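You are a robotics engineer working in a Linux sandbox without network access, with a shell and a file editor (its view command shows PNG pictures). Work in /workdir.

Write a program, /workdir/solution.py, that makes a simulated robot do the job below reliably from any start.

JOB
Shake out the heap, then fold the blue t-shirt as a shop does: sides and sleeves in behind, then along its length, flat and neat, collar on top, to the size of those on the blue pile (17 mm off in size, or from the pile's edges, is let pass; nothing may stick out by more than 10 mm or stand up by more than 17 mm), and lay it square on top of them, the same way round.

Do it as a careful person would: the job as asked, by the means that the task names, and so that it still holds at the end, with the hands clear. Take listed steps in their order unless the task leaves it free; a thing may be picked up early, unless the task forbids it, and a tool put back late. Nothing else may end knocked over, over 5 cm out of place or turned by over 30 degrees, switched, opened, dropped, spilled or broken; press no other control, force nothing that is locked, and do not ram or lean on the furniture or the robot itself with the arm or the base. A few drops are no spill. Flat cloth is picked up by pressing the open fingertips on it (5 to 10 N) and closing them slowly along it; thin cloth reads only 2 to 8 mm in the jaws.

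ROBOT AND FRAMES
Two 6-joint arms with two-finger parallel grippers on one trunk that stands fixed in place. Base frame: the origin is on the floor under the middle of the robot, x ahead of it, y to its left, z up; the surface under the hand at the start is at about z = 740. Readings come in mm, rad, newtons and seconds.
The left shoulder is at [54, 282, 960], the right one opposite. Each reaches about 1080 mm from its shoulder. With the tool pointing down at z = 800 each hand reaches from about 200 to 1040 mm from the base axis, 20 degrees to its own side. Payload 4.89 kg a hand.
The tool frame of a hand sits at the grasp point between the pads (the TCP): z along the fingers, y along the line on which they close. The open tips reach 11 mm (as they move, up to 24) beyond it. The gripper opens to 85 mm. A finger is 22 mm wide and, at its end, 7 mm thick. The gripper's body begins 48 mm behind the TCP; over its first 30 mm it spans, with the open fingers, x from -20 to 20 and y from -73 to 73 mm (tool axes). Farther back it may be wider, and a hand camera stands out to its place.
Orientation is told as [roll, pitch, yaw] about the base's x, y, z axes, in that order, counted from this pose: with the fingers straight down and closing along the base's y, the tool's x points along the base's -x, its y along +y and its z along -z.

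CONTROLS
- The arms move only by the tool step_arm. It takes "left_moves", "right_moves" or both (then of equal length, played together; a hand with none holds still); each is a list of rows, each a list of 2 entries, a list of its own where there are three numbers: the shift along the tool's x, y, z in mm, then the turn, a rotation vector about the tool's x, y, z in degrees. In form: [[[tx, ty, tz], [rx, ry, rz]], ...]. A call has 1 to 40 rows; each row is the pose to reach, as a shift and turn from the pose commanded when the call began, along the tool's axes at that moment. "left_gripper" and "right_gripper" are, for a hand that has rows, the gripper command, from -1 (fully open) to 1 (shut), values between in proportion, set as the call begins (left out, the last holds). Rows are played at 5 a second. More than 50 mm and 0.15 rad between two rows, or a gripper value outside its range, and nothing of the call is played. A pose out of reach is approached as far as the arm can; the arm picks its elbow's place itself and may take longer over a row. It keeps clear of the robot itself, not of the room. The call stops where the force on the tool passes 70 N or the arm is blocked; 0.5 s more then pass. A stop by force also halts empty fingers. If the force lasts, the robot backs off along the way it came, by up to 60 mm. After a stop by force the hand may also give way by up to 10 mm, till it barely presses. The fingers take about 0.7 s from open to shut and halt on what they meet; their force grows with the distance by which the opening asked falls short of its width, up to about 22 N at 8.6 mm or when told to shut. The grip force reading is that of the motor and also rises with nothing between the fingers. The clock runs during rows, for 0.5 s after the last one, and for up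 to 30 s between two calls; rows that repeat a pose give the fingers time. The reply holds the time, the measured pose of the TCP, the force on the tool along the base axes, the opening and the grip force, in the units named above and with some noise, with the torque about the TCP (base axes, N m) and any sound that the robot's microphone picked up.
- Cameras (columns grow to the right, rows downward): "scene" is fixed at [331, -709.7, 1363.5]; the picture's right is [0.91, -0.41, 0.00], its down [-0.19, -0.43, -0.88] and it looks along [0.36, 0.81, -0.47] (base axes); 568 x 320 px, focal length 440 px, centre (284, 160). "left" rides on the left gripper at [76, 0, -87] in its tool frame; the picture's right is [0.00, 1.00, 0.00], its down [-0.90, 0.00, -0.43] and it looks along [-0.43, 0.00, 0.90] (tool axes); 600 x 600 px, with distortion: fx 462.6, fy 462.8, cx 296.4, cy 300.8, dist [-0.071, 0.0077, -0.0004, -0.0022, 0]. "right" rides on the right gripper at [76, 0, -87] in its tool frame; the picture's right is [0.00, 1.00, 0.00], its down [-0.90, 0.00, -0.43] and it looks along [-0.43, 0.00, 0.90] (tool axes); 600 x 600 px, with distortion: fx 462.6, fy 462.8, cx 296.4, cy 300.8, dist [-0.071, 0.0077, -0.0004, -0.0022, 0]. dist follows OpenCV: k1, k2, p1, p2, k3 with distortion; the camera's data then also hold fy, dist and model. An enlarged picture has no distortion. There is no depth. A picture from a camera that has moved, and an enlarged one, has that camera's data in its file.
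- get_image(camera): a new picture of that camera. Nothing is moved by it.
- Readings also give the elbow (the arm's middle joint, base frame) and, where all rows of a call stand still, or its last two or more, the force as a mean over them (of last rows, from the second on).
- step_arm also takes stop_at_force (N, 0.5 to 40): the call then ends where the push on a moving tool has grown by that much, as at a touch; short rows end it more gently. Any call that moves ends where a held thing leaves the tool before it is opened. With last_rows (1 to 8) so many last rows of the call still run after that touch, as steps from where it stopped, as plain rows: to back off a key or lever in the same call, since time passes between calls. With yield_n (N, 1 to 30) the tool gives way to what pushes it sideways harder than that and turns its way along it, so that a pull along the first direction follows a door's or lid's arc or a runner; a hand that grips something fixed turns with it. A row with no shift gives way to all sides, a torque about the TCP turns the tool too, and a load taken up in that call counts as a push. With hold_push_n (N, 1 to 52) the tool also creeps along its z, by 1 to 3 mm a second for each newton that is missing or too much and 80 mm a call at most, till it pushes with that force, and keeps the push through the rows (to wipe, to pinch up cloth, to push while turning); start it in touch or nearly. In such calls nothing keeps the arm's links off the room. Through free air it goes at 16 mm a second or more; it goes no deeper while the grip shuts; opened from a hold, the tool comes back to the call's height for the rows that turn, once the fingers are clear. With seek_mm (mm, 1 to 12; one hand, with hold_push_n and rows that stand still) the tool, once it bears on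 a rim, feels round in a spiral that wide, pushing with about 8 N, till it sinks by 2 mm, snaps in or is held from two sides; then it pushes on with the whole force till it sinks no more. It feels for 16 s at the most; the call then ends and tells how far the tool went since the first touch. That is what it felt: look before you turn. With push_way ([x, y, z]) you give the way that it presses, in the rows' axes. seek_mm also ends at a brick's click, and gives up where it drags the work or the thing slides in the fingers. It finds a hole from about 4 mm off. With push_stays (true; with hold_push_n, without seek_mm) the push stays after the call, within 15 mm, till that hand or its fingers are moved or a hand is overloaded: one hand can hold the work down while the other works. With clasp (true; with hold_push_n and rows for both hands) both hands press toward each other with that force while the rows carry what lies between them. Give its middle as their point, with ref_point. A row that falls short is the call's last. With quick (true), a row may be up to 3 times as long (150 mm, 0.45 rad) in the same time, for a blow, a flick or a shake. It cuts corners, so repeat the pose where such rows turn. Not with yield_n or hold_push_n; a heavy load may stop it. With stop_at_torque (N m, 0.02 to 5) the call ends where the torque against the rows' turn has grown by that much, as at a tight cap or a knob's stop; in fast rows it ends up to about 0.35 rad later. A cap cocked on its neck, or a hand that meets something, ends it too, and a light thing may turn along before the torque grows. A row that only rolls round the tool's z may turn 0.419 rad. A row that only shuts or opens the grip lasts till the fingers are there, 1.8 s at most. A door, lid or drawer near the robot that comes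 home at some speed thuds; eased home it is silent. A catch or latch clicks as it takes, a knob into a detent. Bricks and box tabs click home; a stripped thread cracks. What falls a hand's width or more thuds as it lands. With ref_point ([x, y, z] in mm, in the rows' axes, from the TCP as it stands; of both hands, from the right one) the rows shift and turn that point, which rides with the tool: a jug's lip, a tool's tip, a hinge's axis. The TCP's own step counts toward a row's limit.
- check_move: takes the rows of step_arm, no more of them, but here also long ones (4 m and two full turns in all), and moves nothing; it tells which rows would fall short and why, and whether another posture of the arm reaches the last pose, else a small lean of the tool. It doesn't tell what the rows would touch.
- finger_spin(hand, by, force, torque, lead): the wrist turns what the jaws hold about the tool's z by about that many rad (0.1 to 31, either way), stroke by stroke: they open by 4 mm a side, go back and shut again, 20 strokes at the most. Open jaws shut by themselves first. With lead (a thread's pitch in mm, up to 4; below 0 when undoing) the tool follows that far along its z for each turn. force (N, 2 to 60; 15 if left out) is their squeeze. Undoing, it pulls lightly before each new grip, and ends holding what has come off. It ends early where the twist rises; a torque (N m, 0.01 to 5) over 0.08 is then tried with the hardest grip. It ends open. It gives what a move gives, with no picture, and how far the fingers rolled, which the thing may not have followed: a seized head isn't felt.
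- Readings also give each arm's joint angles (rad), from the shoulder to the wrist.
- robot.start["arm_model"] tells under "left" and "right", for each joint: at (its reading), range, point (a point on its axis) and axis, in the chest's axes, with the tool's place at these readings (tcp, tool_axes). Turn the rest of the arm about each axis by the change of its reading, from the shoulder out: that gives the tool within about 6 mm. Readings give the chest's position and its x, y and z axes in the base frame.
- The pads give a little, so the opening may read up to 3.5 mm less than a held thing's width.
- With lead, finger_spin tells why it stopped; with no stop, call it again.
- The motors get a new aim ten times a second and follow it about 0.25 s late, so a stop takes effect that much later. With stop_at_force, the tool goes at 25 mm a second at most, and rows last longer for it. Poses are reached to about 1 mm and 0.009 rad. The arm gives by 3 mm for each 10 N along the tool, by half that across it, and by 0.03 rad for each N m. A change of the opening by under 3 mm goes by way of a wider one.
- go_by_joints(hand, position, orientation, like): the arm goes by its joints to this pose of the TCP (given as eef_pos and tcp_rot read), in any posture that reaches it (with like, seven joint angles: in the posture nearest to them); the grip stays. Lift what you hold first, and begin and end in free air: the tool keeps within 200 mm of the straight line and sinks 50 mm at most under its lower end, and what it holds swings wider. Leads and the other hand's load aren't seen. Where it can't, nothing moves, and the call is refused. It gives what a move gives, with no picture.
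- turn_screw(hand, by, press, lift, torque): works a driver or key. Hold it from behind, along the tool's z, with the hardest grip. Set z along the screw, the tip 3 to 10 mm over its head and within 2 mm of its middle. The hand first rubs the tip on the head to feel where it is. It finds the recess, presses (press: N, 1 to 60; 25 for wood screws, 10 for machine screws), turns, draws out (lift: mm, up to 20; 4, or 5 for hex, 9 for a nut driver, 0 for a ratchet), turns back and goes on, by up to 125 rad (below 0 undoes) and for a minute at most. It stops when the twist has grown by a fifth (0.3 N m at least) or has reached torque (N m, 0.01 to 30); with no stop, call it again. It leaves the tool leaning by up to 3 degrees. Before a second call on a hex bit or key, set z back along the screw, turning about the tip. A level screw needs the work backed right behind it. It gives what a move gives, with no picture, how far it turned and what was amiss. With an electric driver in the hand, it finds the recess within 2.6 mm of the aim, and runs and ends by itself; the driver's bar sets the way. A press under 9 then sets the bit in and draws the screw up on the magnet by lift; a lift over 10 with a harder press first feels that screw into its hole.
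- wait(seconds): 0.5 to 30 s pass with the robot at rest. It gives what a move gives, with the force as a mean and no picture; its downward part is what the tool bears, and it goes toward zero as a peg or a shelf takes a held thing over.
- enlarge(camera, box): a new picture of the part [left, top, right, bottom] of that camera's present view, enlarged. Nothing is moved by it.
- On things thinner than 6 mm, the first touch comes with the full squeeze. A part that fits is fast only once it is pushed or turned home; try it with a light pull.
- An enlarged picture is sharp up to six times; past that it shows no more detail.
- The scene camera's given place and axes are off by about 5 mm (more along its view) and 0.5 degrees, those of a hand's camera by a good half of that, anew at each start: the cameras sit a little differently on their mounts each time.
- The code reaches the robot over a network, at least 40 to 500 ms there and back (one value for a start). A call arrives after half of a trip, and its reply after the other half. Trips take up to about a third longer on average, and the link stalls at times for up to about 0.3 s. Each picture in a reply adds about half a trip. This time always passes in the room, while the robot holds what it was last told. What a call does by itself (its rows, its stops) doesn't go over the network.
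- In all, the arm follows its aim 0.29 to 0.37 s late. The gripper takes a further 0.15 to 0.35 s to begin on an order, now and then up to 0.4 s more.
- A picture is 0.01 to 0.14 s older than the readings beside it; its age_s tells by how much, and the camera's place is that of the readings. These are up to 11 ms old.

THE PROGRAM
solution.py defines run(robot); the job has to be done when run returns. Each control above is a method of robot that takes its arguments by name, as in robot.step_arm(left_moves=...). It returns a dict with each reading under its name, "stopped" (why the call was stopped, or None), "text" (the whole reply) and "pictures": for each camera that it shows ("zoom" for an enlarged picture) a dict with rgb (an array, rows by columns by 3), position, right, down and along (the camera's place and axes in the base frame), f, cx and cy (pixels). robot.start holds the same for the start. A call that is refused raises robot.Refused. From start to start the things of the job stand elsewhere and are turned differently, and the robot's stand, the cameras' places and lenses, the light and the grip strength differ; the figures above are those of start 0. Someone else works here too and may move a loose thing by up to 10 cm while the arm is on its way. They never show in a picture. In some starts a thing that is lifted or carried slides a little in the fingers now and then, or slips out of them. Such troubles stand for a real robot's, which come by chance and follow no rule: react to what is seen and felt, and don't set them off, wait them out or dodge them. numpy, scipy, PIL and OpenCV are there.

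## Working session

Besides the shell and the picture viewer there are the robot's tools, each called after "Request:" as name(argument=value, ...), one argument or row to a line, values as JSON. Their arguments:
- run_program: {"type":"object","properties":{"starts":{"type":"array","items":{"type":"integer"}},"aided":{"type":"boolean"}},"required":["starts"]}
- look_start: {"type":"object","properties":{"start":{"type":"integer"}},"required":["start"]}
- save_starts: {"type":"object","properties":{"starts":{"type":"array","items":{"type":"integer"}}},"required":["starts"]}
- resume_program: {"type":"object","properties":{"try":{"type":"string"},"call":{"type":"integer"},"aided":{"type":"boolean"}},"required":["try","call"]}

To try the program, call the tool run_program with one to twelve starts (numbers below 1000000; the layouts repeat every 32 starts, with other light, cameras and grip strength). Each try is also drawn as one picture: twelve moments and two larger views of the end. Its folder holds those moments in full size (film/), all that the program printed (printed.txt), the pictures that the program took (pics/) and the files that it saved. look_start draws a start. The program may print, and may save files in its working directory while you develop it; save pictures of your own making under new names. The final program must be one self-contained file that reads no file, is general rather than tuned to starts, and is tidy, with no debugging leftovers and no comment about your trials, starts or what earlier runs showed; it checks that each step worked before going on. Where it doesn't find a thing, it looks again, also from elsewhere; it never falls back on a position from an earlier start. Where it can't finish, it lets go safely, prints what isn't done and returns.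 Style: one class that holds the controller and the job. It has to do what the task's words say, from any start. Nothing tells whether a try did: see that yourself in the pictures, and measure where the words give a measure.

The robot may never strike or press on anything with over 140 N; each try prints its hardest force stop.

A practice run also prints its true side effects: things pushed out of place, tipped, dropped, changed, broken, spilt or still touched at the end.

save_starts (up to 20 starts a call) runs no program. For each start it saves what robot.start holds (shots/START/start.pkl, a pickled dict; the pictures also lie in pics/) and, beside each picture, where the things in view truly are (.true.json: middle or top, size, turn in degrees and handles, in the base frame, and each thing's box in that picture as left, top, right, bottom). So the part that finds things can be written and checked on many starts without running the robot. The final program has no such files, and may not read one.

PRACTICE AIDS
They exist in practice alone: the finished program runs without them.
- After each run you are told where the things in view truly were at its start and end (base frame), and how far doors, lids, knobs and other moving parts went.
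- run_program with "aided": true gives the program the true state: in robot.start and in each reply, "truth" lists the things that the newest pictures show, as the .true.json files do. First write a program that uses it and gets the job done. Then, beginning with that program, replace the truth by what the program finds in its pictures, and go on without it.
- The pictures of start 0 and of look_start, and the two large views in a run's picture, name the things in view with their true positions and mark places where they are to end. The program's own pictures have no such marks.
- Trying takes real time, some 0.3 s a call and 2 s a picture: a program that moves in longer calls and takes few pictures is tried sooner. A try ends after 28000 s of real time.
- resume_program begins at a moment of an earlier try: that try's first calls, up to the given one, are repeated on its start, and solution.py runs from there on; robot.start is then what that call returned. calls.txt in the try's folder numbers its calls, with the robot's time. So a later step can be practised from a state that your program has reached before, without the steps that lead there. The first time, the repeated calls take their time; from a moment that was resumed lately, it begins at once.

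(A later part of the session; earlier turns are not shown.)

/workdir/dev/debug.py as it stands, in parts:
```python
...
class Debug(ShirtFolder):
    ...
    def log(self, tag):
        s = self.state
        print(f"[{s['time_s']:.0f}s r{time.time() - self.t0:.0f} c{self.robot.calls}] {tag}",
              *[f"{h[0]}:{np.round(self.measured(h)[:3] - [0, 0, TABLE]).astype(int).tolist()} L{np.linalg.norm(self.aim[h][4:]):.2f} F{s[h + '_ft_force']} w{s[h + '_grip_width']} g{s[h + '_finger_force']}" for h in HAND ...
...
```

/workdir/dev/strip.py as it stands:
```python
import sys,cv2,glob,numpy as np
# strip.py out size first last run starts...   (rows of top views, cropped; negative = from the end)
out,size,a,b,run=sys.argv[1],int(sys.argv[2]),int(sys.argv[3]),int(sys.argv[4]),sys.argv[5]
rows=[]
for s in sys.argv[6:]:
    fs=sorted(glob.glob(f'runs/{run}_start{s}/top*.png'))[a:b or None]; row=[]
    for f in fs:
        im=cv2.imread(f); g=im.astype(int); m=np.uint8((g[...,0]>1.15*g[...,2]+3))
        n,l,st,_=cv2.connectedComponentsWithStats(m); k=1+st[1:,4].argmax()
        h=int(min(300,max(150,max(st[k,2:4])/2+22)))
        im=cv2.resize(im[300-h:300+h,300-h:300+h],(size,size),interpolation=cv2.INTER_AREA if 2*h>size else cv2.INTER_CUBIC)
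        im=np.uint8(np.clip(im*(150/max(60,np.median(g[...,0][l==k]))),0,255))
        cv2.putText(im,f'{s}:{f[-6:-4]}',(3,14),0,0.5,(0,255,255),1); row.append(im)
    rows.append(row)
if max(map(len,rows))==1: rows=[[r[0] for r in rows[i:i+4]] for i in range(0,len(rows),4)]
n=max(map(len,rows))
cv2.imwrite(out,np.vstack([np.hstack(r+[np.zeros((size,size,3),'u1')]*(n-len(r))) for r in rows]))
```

View /workdir/view/a.png

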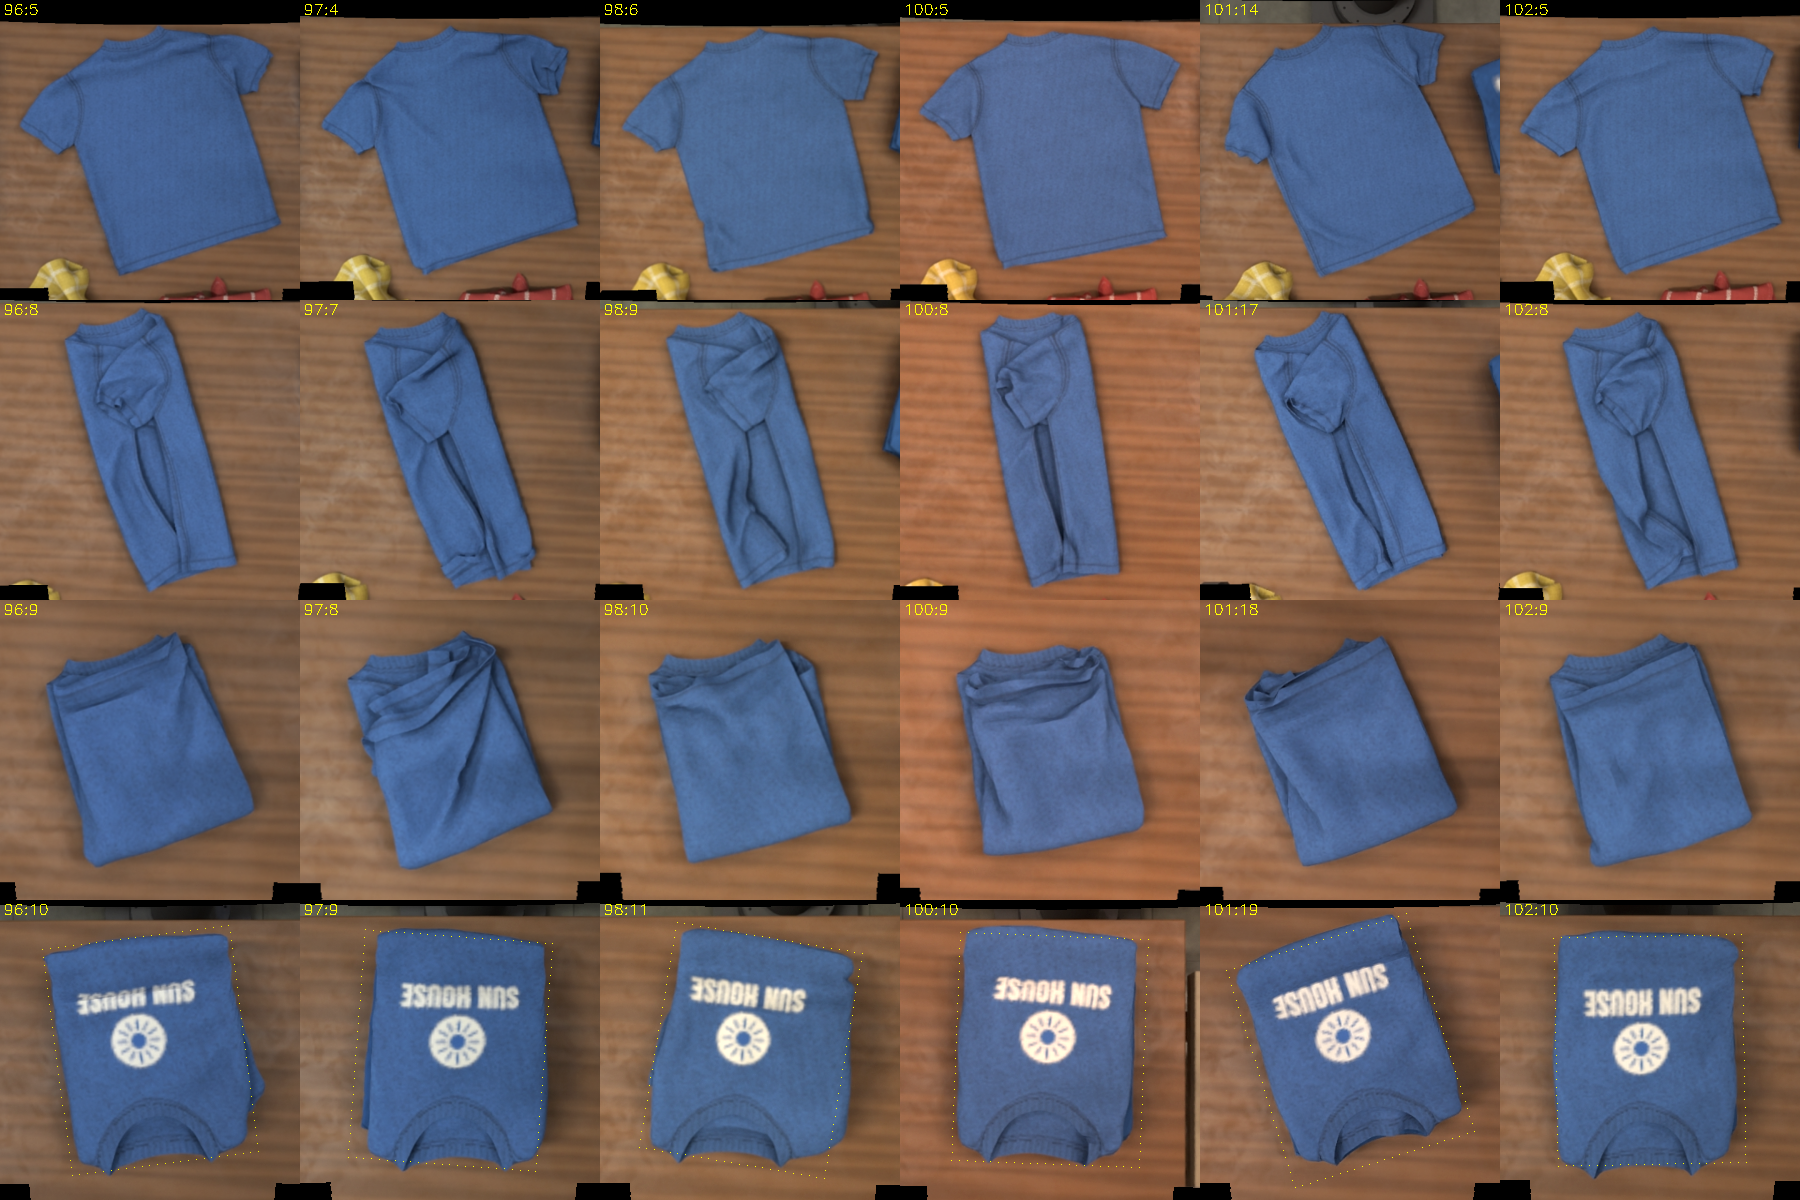

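View /workdir/view/m.png

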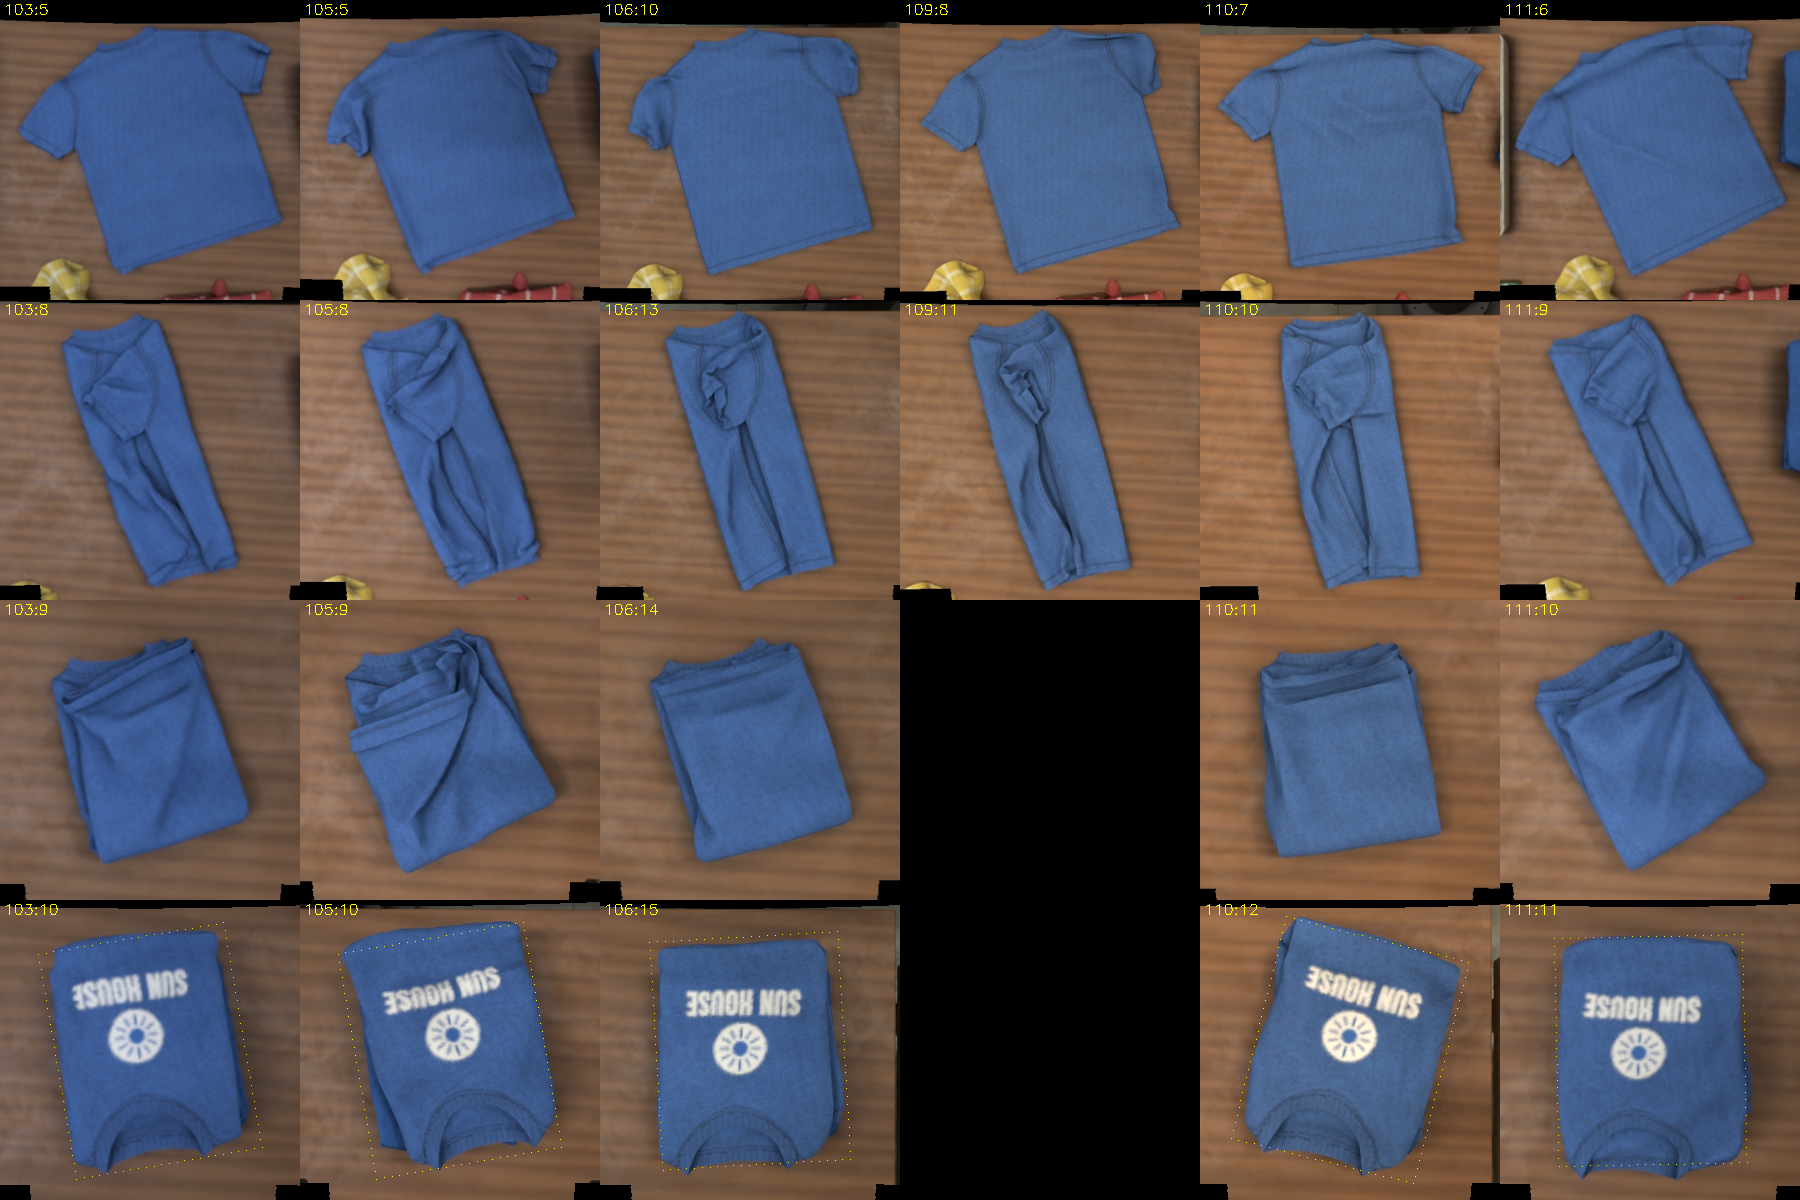

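```bash
cd /workdir; grep -B7 -A3 "SHORT c 48" runs/025_start103/log.txt | cut -c1-220; grep -B7 -A3 "SHORT c 163" runs/025_start102/log.txt | cut -c1-220; grep -B12 -A3 "put down" runs/025_start100/log.txt | cut -c1-200; python3 dev/strip.py view/m.png 240 -6 0 025 96 97 100 102 105 109
```

```text
    view 3 c 41 origin [172.0, -662.0]
    truth top 48.0 open 0.9 c [455.0, -350.0, 745.0] own [[656, -168, 752], [671, -472, 756], [364, -558, 770], [314, -162, 741]] neck [258.0, -386.0, 745.0]
    fit 0.97 0.94
    yoke 0.7 None None
    cuffs [344.81 213.85 332.38 214.64] True
    changed left 0.01 0.01
    changed right 0.15 0.0
    SHORT c 48 stopped in row 1 (right hand): the force on the tool passed its limit at 70 N (the readings are from after the stop); the commanded pose is now the measured one 
[111s r1058 c48] pinched l:[323, -158, 3] L0.01 F[-0.1, 0.6, 1.7] w3.3 g25.4 r:[368, -564, 0] L0.00 F[0.7, -0.9, 1.5] w2.0 g25.7
[114s r1119 c50] drawn l:[338, -130, 21] L0.00 F[-0.2, 0.3, -0.2] w3.3 g25.8 r:[393, -586, 23] L0.00 F[0.0, 0.5, 0.0] w2.0 g25.2
[118s r1163 c53] step sleeves l:[339, -138, 119] L0.00 F[0.1, 1.3, -0.3] w24.3 g0.1 r:[391, -579, 120] L0.00 F[0.5, 0.1, -0.8] w24.0 g0.0
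    view 11 c 156 origin [139.0, -624.0]
    truth top 39.0 open 0.6 c [414.0, -335.0, 748.0] own [[602, -181, 742], [628, -367, 742], [403, -372, 756], [357, -189, 749]] neck [291.0, -363.0, 753.0]
    fit 0.15 0.69
    yoke 0.92 [410.04   3.98] -2.75
    shoulders [ 372.72  105.    369.23 -125.  ]
    changed left 0.0 0.01
    changed right 0.08 0.0
    SHORT c 163 stopped in row 1 (right hand): the force on the tool passed its limit at 70 N (the readings are from after the stop); the commanded pose is now the measured one 
[329s r3352 c163] pinched l:[276, -246, 6] L0.42 F[0.6, -0.4, 2.1] w3.9 g7.2 r:[328, -469, 2] L0.20 F[0.1, 0.5, -0.1] w2.3 g36.7
[332s r3382 c165] pinched anew l:[276, -247, 6] L0.42 F[0.2, 2.0, 4.4] w2.5 g32.6 r:[328, -469, 2] L0.20 F[-0.3, 0.4, 0.4] w2.3 g36.6
[337s r3426 c167] taut 258 l:[563, -144, 438] L0.14 F[-0.1, 0.1, -1.1] w2.5 g32.2 r:[634, -392, 440] L0.00 F[0.1, -0.5, -0.3] w2.3 g36.8
[305s r2904 c143] taut 154 l:[620, -340, 461] L0.76 F[0.4, -1.3, -0.8] w2.3 g24.2 r:[655, -490, 461] L0.15 F[-0.6, 3.0, -0.6] w4.1 g24.1
[313s r3006 c146] laid l:[291, -414, 12] L0.54 F[0.7, -1.9, 0.3] w2.3 g24.4 r:[319, -558, 13] L0.13 F[0.1, 0.8, 0.8] w4.1 g23.3
[317s r3051 c148] step again l:[318, -403, 109] L0.56 F[-0.1, -1.4, -0.5] w36.5 g0.0 r:[322, -566, 118] L0.13 F[-0.2, 0.2, -0.2] w36.1 g0.1
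    view 11 c 150 origin [187.0, -760.0]
    truth top 42.0 open 0.53 c [465.0, -461.0, 751.0] own [[621, -381, 742], [650, -465, 741], [461, -547, 773], [409, -333, 741]] neck [331.0, -485.0, 761.0]
    fit 0.15 0.67
    yoke 0.97 [411.4    4.57] -4.34
    shoulders [ 357.67  115.    371.89 -125.  ]
    changed left 0.0 0.03
    changed right 0.07 0.0
[336s r3128 c157] pinched l:[326, -365, 4] L0.29 F[0.5, 1.6, 6.5] w0.1 g19.6 r:[370, -599, 2] L0.00 F[0.9, 0.2, 6.3] w1.8 g23.6
[341s r3180 c160] pinched l:[325, -363, 5] L0.30 F[0.1, 1.1, 6.3] w2.1 g23.7 r:[370, -599, 2] L0.00 F[2.0, 0.7, 5.4] w1.8 g23.7
[345s r3221 c161] put down l:[625, -294, 430] L0.54 F[0.2, 1.0, 0.4] w2.1 g23.9 r:[664, -529, 429] L0.00 F[0.4, -0.6, 0.2] w0.5 g24.3
[360s r3348 c168] step shoulders l:[484, -189, 131] L0.00 F[0.3, 0.5, 0.2] w49.6 g0.1 r:[380, -819, 397] L0.00 F[-0.5, 0.3, -0.4] w49.9 g0.1
    view 12 c 170 origin [204.0, -605.0]
    truth top 78.0 open 0.28 c [501.0, -302.0, 760.0] own [[504, -303, 741], [515, -412, 746], [478, -410, 751], [455, -158, 765]] neck [465.0, -247.0, 779.0]
```

View /workdir/view/m.png

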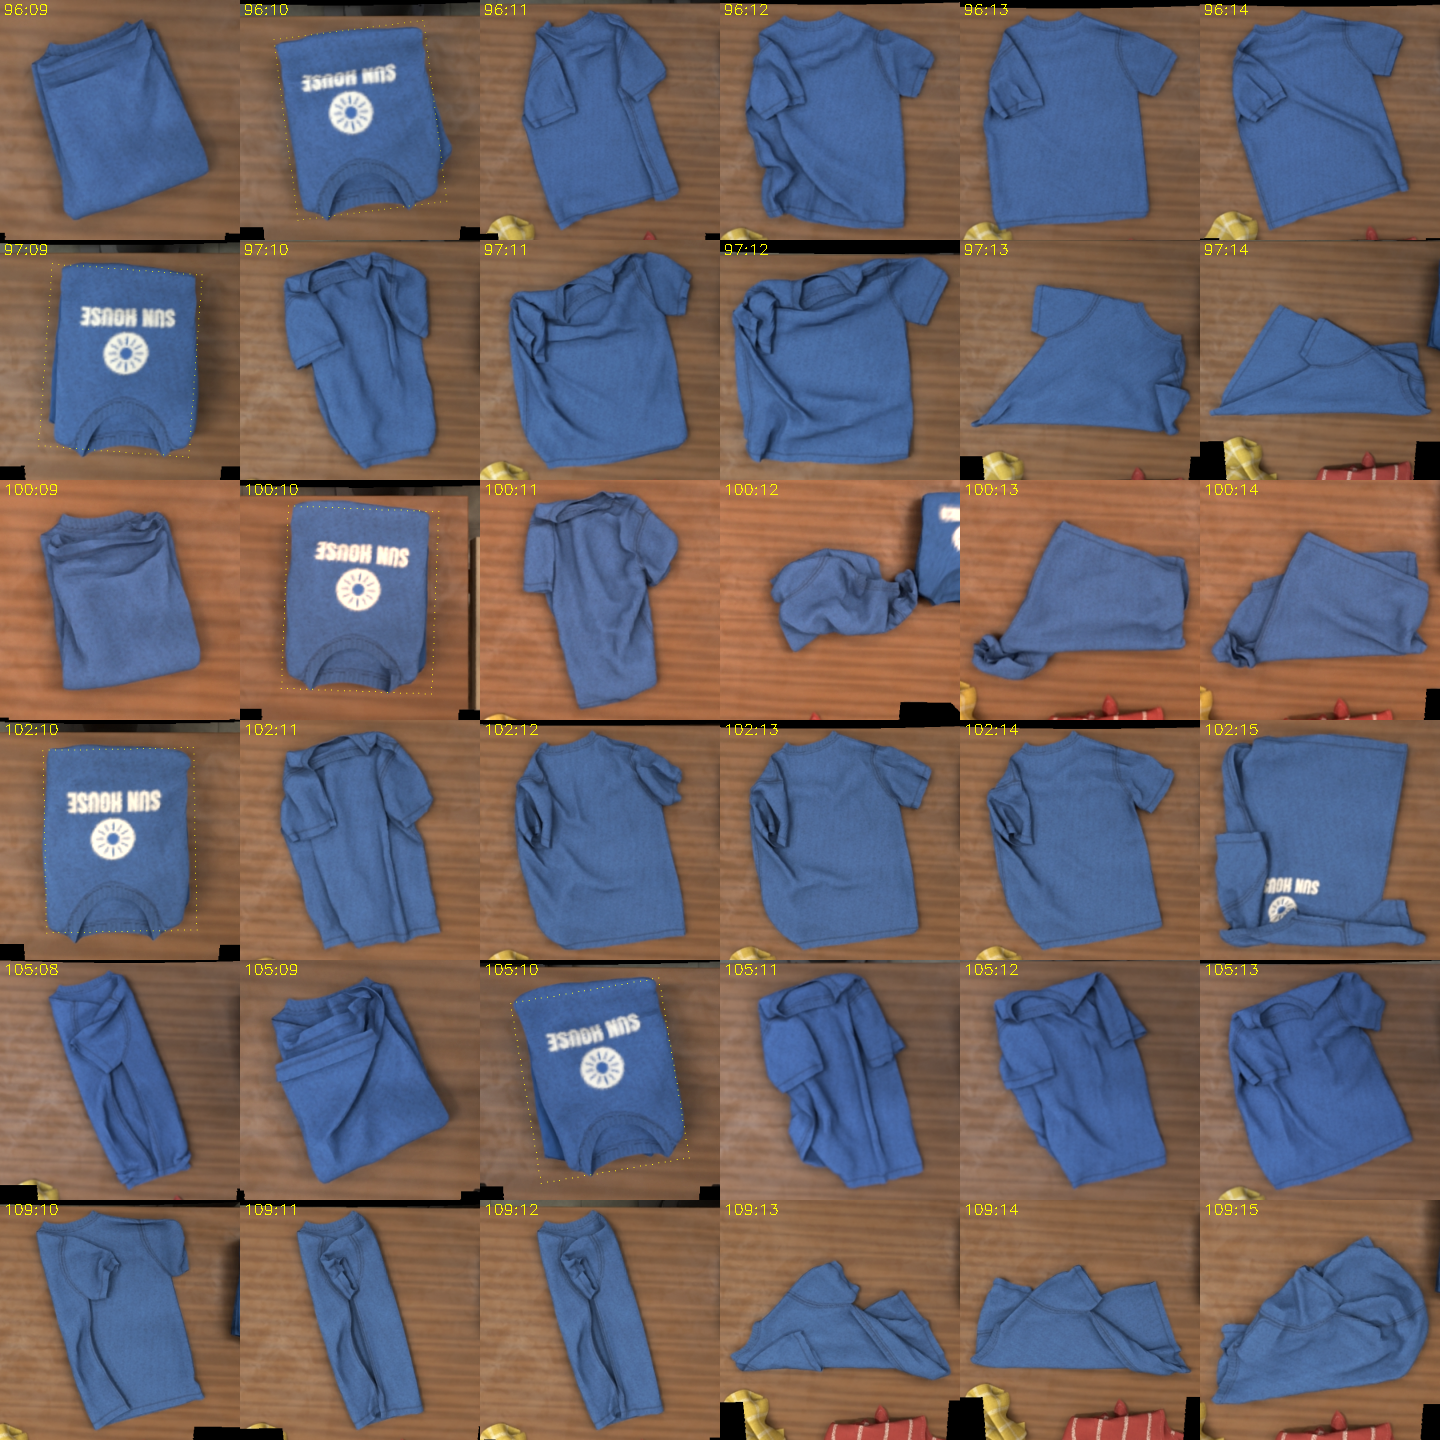

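```bash
cd /workdir; cat > dev/t_top.py <<'E'
import re,glob,ast,sys,numpy as np
for run in sys.argv[1:]:
  for f in sorted(glob.glob(f'runs/{run}_start*/log.txt')):
    L=open(f).read().split('\n'); top=None; out=[]
    for l in L:
        m=re.match(r'\s+truth top (\S+)',l)
        if m: top=m.group(1)
        t=l.strip()
        if t.startswith('sleeves ['): out=['flat',top]
        if t.startswith('first side'): out+=['one',top]
        if t.startswith('widths'): out+=['strip',top,re.search(r'\[.*\]',t).group(0)]
        if t.startswith('packet'): out+=['packet',top,'w',t.split()[5]]
        if 'RESULT left' in t:
            a=[ast.literal_eval(x) for x in re.findall(r'\[.*?\]',t)]; ext=(max(a[0]),min(a[1]),min(a[2]),max(a[3]))
        if 'RESULT true' in t:
            o=ast.literal_eval(re.search(r'own (\[.*?\]\])',t).group(1))
            print(f[5:-8].replace('_start',':'),*out,'PILE',t.split()[3],ext,'hem',o[:2],'cuffs',o[2:]); break
E
python3 dev/t_top.py 022 023 024 025; python3 dev/t_fold.py 025
```

```text
022:0 flat 28.0 one 28.0 strip 28.0 [164.49 175.24] packet 40.0 w 184.28 PILE 32.0 (89, -93, -116, 108) hem [[95, 33], [88, -32]] cuffs [[1, 54], [14, -53]]
023:13 flat 21.0 one 29.0 strip 37.0 [166.51 176.7 ] packet 41.0 w 186.32 PILE 37.0 (106, -91, -116, 109) hem [[92, 42], [91, -26]] cuffs [[30, 35], [16, -33]]
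023:14 flat 30.0 one 32.0 strip 39.0 [168.67 189.62] packet 41.0 w 189.84 PILE 36.0 (98, -96, -120, 104) hem [[90, 47], [87, -34]] cuffs [[-8, 37], [11, -34]]
023:3 flat 26.0 one 33.0 strip 36.0 [160.83 176.16] packet 41.0 w 184.25 PILE 40.0 (91, -94, -116, 110) hem [[92, 19], [82, -39]] cuffs [[3, 50], [-11, -46]]
023:33 flat 22.0 one 28.0 strip 30.0 [161.24 172.3 ] packet 43.0 w 178.15 PILE 35.0 (97, -89, -119, 103) hem [[91, 39], [67, -10]] cuffs [[-8, 48], [10, -51]]
024:11 flat 26.0 one 25.0 strip 26.0 [168.13 182.53] packet 39.0 w 192.46 PILE 35.0 (109, -94, -118, 119) hem [[79, 84], [56, -41]] cuffs [[11, 48], [22, -53]]
024:12 flat 19.0 one 25.0 strip 32.0 [166.88 188.88] packet 37.0 w 189.33 PILE 40.0 (99, -95, -119, 108) hem [[74, 37], [81, -32]] cuffs [[17, 57], [5, -36]]
024:40 flat 21.0 one 23.0 strip 36.0 [156.88 179.52] packet 40.0 w 187.12 PILE 34.0 (97, -91, -111, 119) hem [[106, 44], [80, -25]] cuffs [[21, 59], [13, -38]]
024:69 flat 23.0 one 31.0 strip 38.0 [168.38 189.73] packet 40.0 w 188.69 PILE 33.0 (106, -98, -112, 115) hem [[89, 56], [86, -30]] cuffs [[11, 52], [17, -42]]
024:70 flat 23.0 one 26.0 strip 38.0 [159.84 184.16] packet 62.0 w 188.15 PILE 33.0 (96, -114, -120, 128) hem [[42, 55], [37, -71]] cuffs [[38, 35], [30, -44]]
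024:77 flat 20.0 one 29.0 strip 28.0 [166.94 188.49] packet 49.0 w 186.8 PILE 34.0 (99, -99, -114, 111) hem [[92, 62], [80, -26]] cuffs [[22, 53], [28, -34]]
024:79 flat 20.0 one 29.0 strip 30.0 [169.96 187.9 ] packet 45.0 w 189.07 PILE 36.0 (96, -98, -120, 112) hem [[86, 38], [77, -35]] cuffs [[5, 55], [18, -39]]
025:100 flat 21.0 one 24.0 strip 32.0 [153.01 169.24] packet 47.0 w 175.96 PILE 40.0 (85, -92, -123, 114) hem [[65, 25], [30, -46]] cuffs [[15, 54], [13, -59]]
025:101 flat 30.0 one 30.0 strip 30.0 [166.84 169.66] packet 49.0 w 177.54 PILE 39.0 (93, -88, -121, 104) hem [[73, 39], [66, -23]] cuffs [[-3, 38], [4, -51]]
025:102 flat 24.0 one 41.0 strip 40.0 [159.   172.25] packet 44.0 w 177.71 PILE 39.0 (89, -97, -120, 126) hem [[59, 36], [36, -28]] cuffs [[33, 49], [17, -46]]
025:103 flat 21.0 one 34.0 strip 34.0 [153.33 169.  ] packet 43.0 w 176.33 PILE 41.0 (88, -94, -121, 113) hem [[96, 61], [50, 2]] cuffs [[23, 48], [9, -55]]
025:105 flat 26.0 one 29.0 strip 37.0 [165.65 171.95] packet 55.0 w 186.7 PILE 44.0 (96, -90, -128, 115) hem [[73, 37], [25, -48]] cuffs [[1, 72], [6, -50]]
025:106 flat 26.0 one 27.0 strip 40.0 [161.27 166.38] packet 42.0 w 174.15 PILE 35.0 (91, -97, -109, 120) hem [[85, 43], [80, -37]] cuffs [[17, 49], [33, -28]]
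025:110 flat 24.0 one 29.0 strip 36.0 [163.53 173.22] packet 41.0 w 184.13 PILE 36.0 (90, -95, -118, 119) hem [[82, 37], [57, -34]] cuffs [[11, 58], [8, -55]]
025:111 flat 26.0 one 24.0 strip 34.0 [162.26 174.5 ] packet 40.0 w 176.81 PILE 37.0 (100, -94, -115, 128) hem [[72, 70], [51, -46]] cuffs [[24, 63], [49, -30]]
025:96 flat 23.0 one 24.0 strip 33.0 [162.89 178.17] packet 41.0 w 189.39 PILE 36.0 (108, -93, -115, 118) hem [[75, 72], [55, -4]] cuffs [[17, 61], [8, -34]]
025:97 flat 24.0 one 26.0 strip 40.0 [157.7  168.52] packet 44.0 w 172.9 PILE 36.0 (100, -84, -121, 123) hem [[77, 57], [22, -43]] cuffs [[38, 74], [33, -48]]
025:98 flat 19.0 one 29.0 strip 45.0 [169.77 175.67] packet 44.0 w 181.37 PILE 34.0 (107, -96, -113, 121) hem [[73, 59], [47, -25]] cuffs [[35, 51], [40, -22]]
025_start100 reach 247.56 244.11 | cuff [[287, 216], [305, -47], [308, -228], [324, 52]] ['2.7', '3.3'] | res [98, 96] [-76, -76] | corner [165, 35, -129, 10] res [86, 90] ([77, 82], [-69, -71])
025_start101 reach 220.97 235.78 | cuff [[283, 198], [302, -26], [312, -223], [319, 35]] ['3.0', '4.1'] | res [90, 87] [-83, -83] | corner [158, 23, -141, 4] res [85, 91] ([87, 88], [-74, -78])
025_start102 reach 252.48 240.93 | cuff [[273, 228], [298, -44], [290, -222], [301, 28]] ['2.1', '3.5'] | res [86, 86] [-87, -89] | corner [161, 162, 28, -121, -29] res [79, 83] ([71, 78], [-82, -84])
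025_start103 reach 253.11 240.53 | cuff [[281, 219], [302, -49], [284, -226], [306, 35]] ['2.5', '3.4'] | res [90, 91] [-84, -84] | corner [165, 166, 16, -118, -45] res [75, 81] ([65, 72], [-85, -85])
025_start105 reach 229.47 229.89 | cuff [[274, 207], [307, -37], [301, -218], [308, 38]] ['2.7', '3.8'] | res [94, 92] [-80, -79] | corner [149, 23, -135, -19] res [81, 85] ([78, 82], [-77, -81])
025_start106 reach 228.91 218.22 | cuff [[266, 190], [301, -41], [305, -216], [311, 2]] ['3.6', '3.4'] | res [83, 84] [-89, -89] | corner [152, 12, -149, -30] res [79, 82] ([71, 74], [-87, -88])
025_start109 reach 250.24 207.19 | cuff [[288, 217], [306, -48], [326, -197], [332, 12]] ['2.5', '3.6'] | res [88, 87] [-77, -77] | corner [161, 26, -140, -5] res [82, 86] ([77, 81], [-72, -75])
025_start110 reach 250.2  245.35 | cuff [[271, 207], [299, -55], [303, -238], [313, 41]] ['2.8', '2.6'] | res [94, 94] [-85, -84] | corner [154, 15, -147, -23] res [76, 83] ([69, 76], [-87, -87])
025_start111 reach 252.49 236.43 | cuff [[266, 206], [295, -63], [300, -234], [311, 19]] ['3.5', '3.6'] | res [89, 88] [-87, -88] | corner [157, 13, -150, -28] res [76, 81] ([72, 76], [-87, -87])
025_start96 reach 248.23 240.65 | cuff [[270, 214], [296, -42], [293, -222], [299, 43]] ['2.2', '3.6'] | res [92, 90] [-84, -85] | corner [159, 22, -139, -9] res [81, 87] ([76, 83], [-78, -80])
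025_start97 reach 242.73 237.05 | cuff [[276, 215], [305, -46], [290, -224], [308, 40]] ['2.5', '4.0'] | res [95, 95] [-75, -75] | corner [159, 160, 20, -123, -21] res [85, 88] ([79, 83], [-71, -76])
025_start98 reach 250.07 244.9  | cuff [[252, 202], [295, -55], [305, -238], [306, 4]] ['4.2', '2.3'] | res [78, 79] [-105, -104] | corner [142, 9, -149, -69] res [67, 71] ([57, 62], [-106, -109])
```

```bash
cd /workdir; cat > dev/t_drag.py <<'E'
import re,glob,ast,sys,numpy as np
for run in sys.argv[1:]:
  for f in sorted(glob.glob(f'runs/{run}_start*/log.txt')):
    L=open(f).read().split('\n'); seq=[]; last=None; on=False; ev=''
    for l in L:
        m=re.match(r'\s+truth top .* own (\[.*\]\]) neck (\[.*\])',l)
        if m:
            last=(np.array(ast.literal_eval(m.group(1)))[:,:2],np.array(ast.literal_eval(m.group(2)))[:2])
            if on: seq.append((last,ev)); ev=''
        t=l.strip()
        if t.startswith('sleeves ['): seq=[(last,'')]; on=True; ev=''
        if '] pinched' in t:
            w=[x for x in re.findall(r' w([\d.]+) ',t) if float(x)<20]; ev+=('a' if 'anew' in t else 'p')+'/'.join(w)+' '
        if t.startswith('widths'): break
    else: continue
    (o,n),_=seq[0]; mid=o[:2].mean(0); ax=(n-mid)/np.linalg.norm(n-mid); M=np.array([ax,[-ax[1],ax[0]]]).T
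    g=lambda p:tuple(np.round((p-mid)@M).astype(int).tolist())
    print(f[5:-8].replace('_start',':'),' | '.join(f"{e}{g(o[1])}{g(o[0])} n{g(n)[1]}".replace(', ',',') for (o,n),e in seq))
E
python3 dev/t_drag.py 024 025
```

```text
024:11 (2,161)(-2,-161) n0 | p2.3 (6,13)(-14,-150) n1 | p2.7 (11,13)(-14,-150) n0 | p2.4/3.2 (9,19)(-5,0) n-5
024:12 (0,151)(0,-151) n0 | p2.3 (8,5)(-8,-143) n0 | p2.4 (12,2)(-8,-143) n1 | p1.7/1.9 (7,-8)(-5,-11) n-1
024:40 (0,157)(0,-157) n0 | p1.9 (12,9)(-10,-147) n1 | (12,9)(-10,-147) n1 | p2.5 (16,7)(-10,-147) n-1 | p3.4/2.7 (12,0)(0,22) n-5
024:69 (0,153)(0,-153) n0 | p2.0 (6,5)(-9,-146) n2 | (6,5)(-9,-146) n2 | p2.1 (7,7)(-9,-146) n4 | p2.0/2.1 (6,5)(-6,-11) n-9
024:70 (-2,153)(2,-153) n0 | p2.2 (-5,21)(-3,-145) n1 | p3.1 (-1,21)(-3,-145) n1 | p3.4/2.2 (-5,30)(-3,2) n-8
024:71 (7,155)(-7,-155) n0 | p2.4 (7,5)(-4,-151) n2 | p2.3 (16,3)(-4,-151) n1 | p2.6/2.0 (11,8)(-5,-15) n-8
024:77 (-4,156)(4,-156) n0 | p2.4 (8,-10)(-7,-150) n3 | p2.7 (14,-12)(-7,-150) n2 | p2.3/2.4 (10,-13)(-5,-26) n-6
024:79 (3,155)(-3,-155) n0 | p2.0 (1,11)(-15,-144) n2 | p2.5 (9,7)(-15,-144) n1 | p2.4/2.3 (6,4)(-6,-5) n-4
025:100 (6,155)(-6,-155) n0 | p1.6 (3,26)(-13,-148) n0 | p2.7 (4,25)(-13,-148) n3 | p3.3/3.3 a2.2/2.5 (6,31)(3,14) n-8
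025:101 (6,147)(-6,-147) n0 | p2.1 (9,10)(-10,-143) n1 | p3.0 (10,10)(-10,-143) n0 | p2.4/4.1 (5,22)(-4,1) n-7
025:102 (3,150)(-3,-150) n0 | p0.0 p2.6 (6,12)(-24,-124) n4 | p2.1 (23,-5)(-24,-124) n1 | p2.2/3.5 a2.2/3.1 (19,-11)(-19,-14) n-3
025:103 (4,155)(-4,-155) n0 | p0.0 p3.0 (15,-8)(-24,-121) n2 | p2.5 (20,-22)(-24,-121) n1 | p2.5/3.4 (18,-31)(-17,-35) n-9
025:105 (2,147)(-2,-147) n0 | p2.4 (6,8)(-12,-135) n1 | p2.7 (10,8)(-12,-135) n1 | p3.8/2.4 (4,7)(-8,-11) n-3
025:106 (3,156)(-3,-156) n0 | p2.5 (9,2)(-10,-149) n0 | p3.6 (11,-4)(-10,-149) n-1 | p2.2/3.4 (8,-13)(-8,-16) n-7
025:109 (4,158)(-4,-158) n0 | p1.9 (10,7)(-11,-149) n0 | p2.5 (15,3)(-11,-149) n2 | p2.4/3.6 (14,14)(-1,12) n-4
025:110 (4,158)(-4,-158) n0 | p2.4 (5,-7)(-13,-153) n1 | p2.8 (11,-6)(-13,-153) n1 | p2.4/2.6 (9,-6)(-9,-14) n-8
025:111 (5,156)(-5,-156) n0 | p1.9 (2,-5)(-11,-151) n1 | p3.5 a2.9 (5,-5)(-11,-151) n-1 | p1.9/3.6 a1.9/2.6 (4,14)(0,-8) n-5
025:96 (2,157)(-2,-157) n0 | p2.0 (11,2)(-10,-147) n1 | p2.2 (14,-1)(-10,-147) n-2 | p2.0/3.6 a2.0/2.9 (13,-9)(3,5) n-2
025:97 (5,148)(-5,-148) n0 | p0.1 p3.0 (7,7)(-24,-116) n0 | p2.5 (14,2)(-24,-116) n-1 | p2.2/4.0 a2.2/3.2 (12,2)(-18,-11) n-5
025:98 (3,151)(-3,-151) n0 | p4.0 a3.3 (14,-11)(-11,-142) n0 | p4.2 a2.9 (21,-23)(-11,-142) n-2 | p1.9/2.3 (18,-35)(-13,-53) n-11
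```

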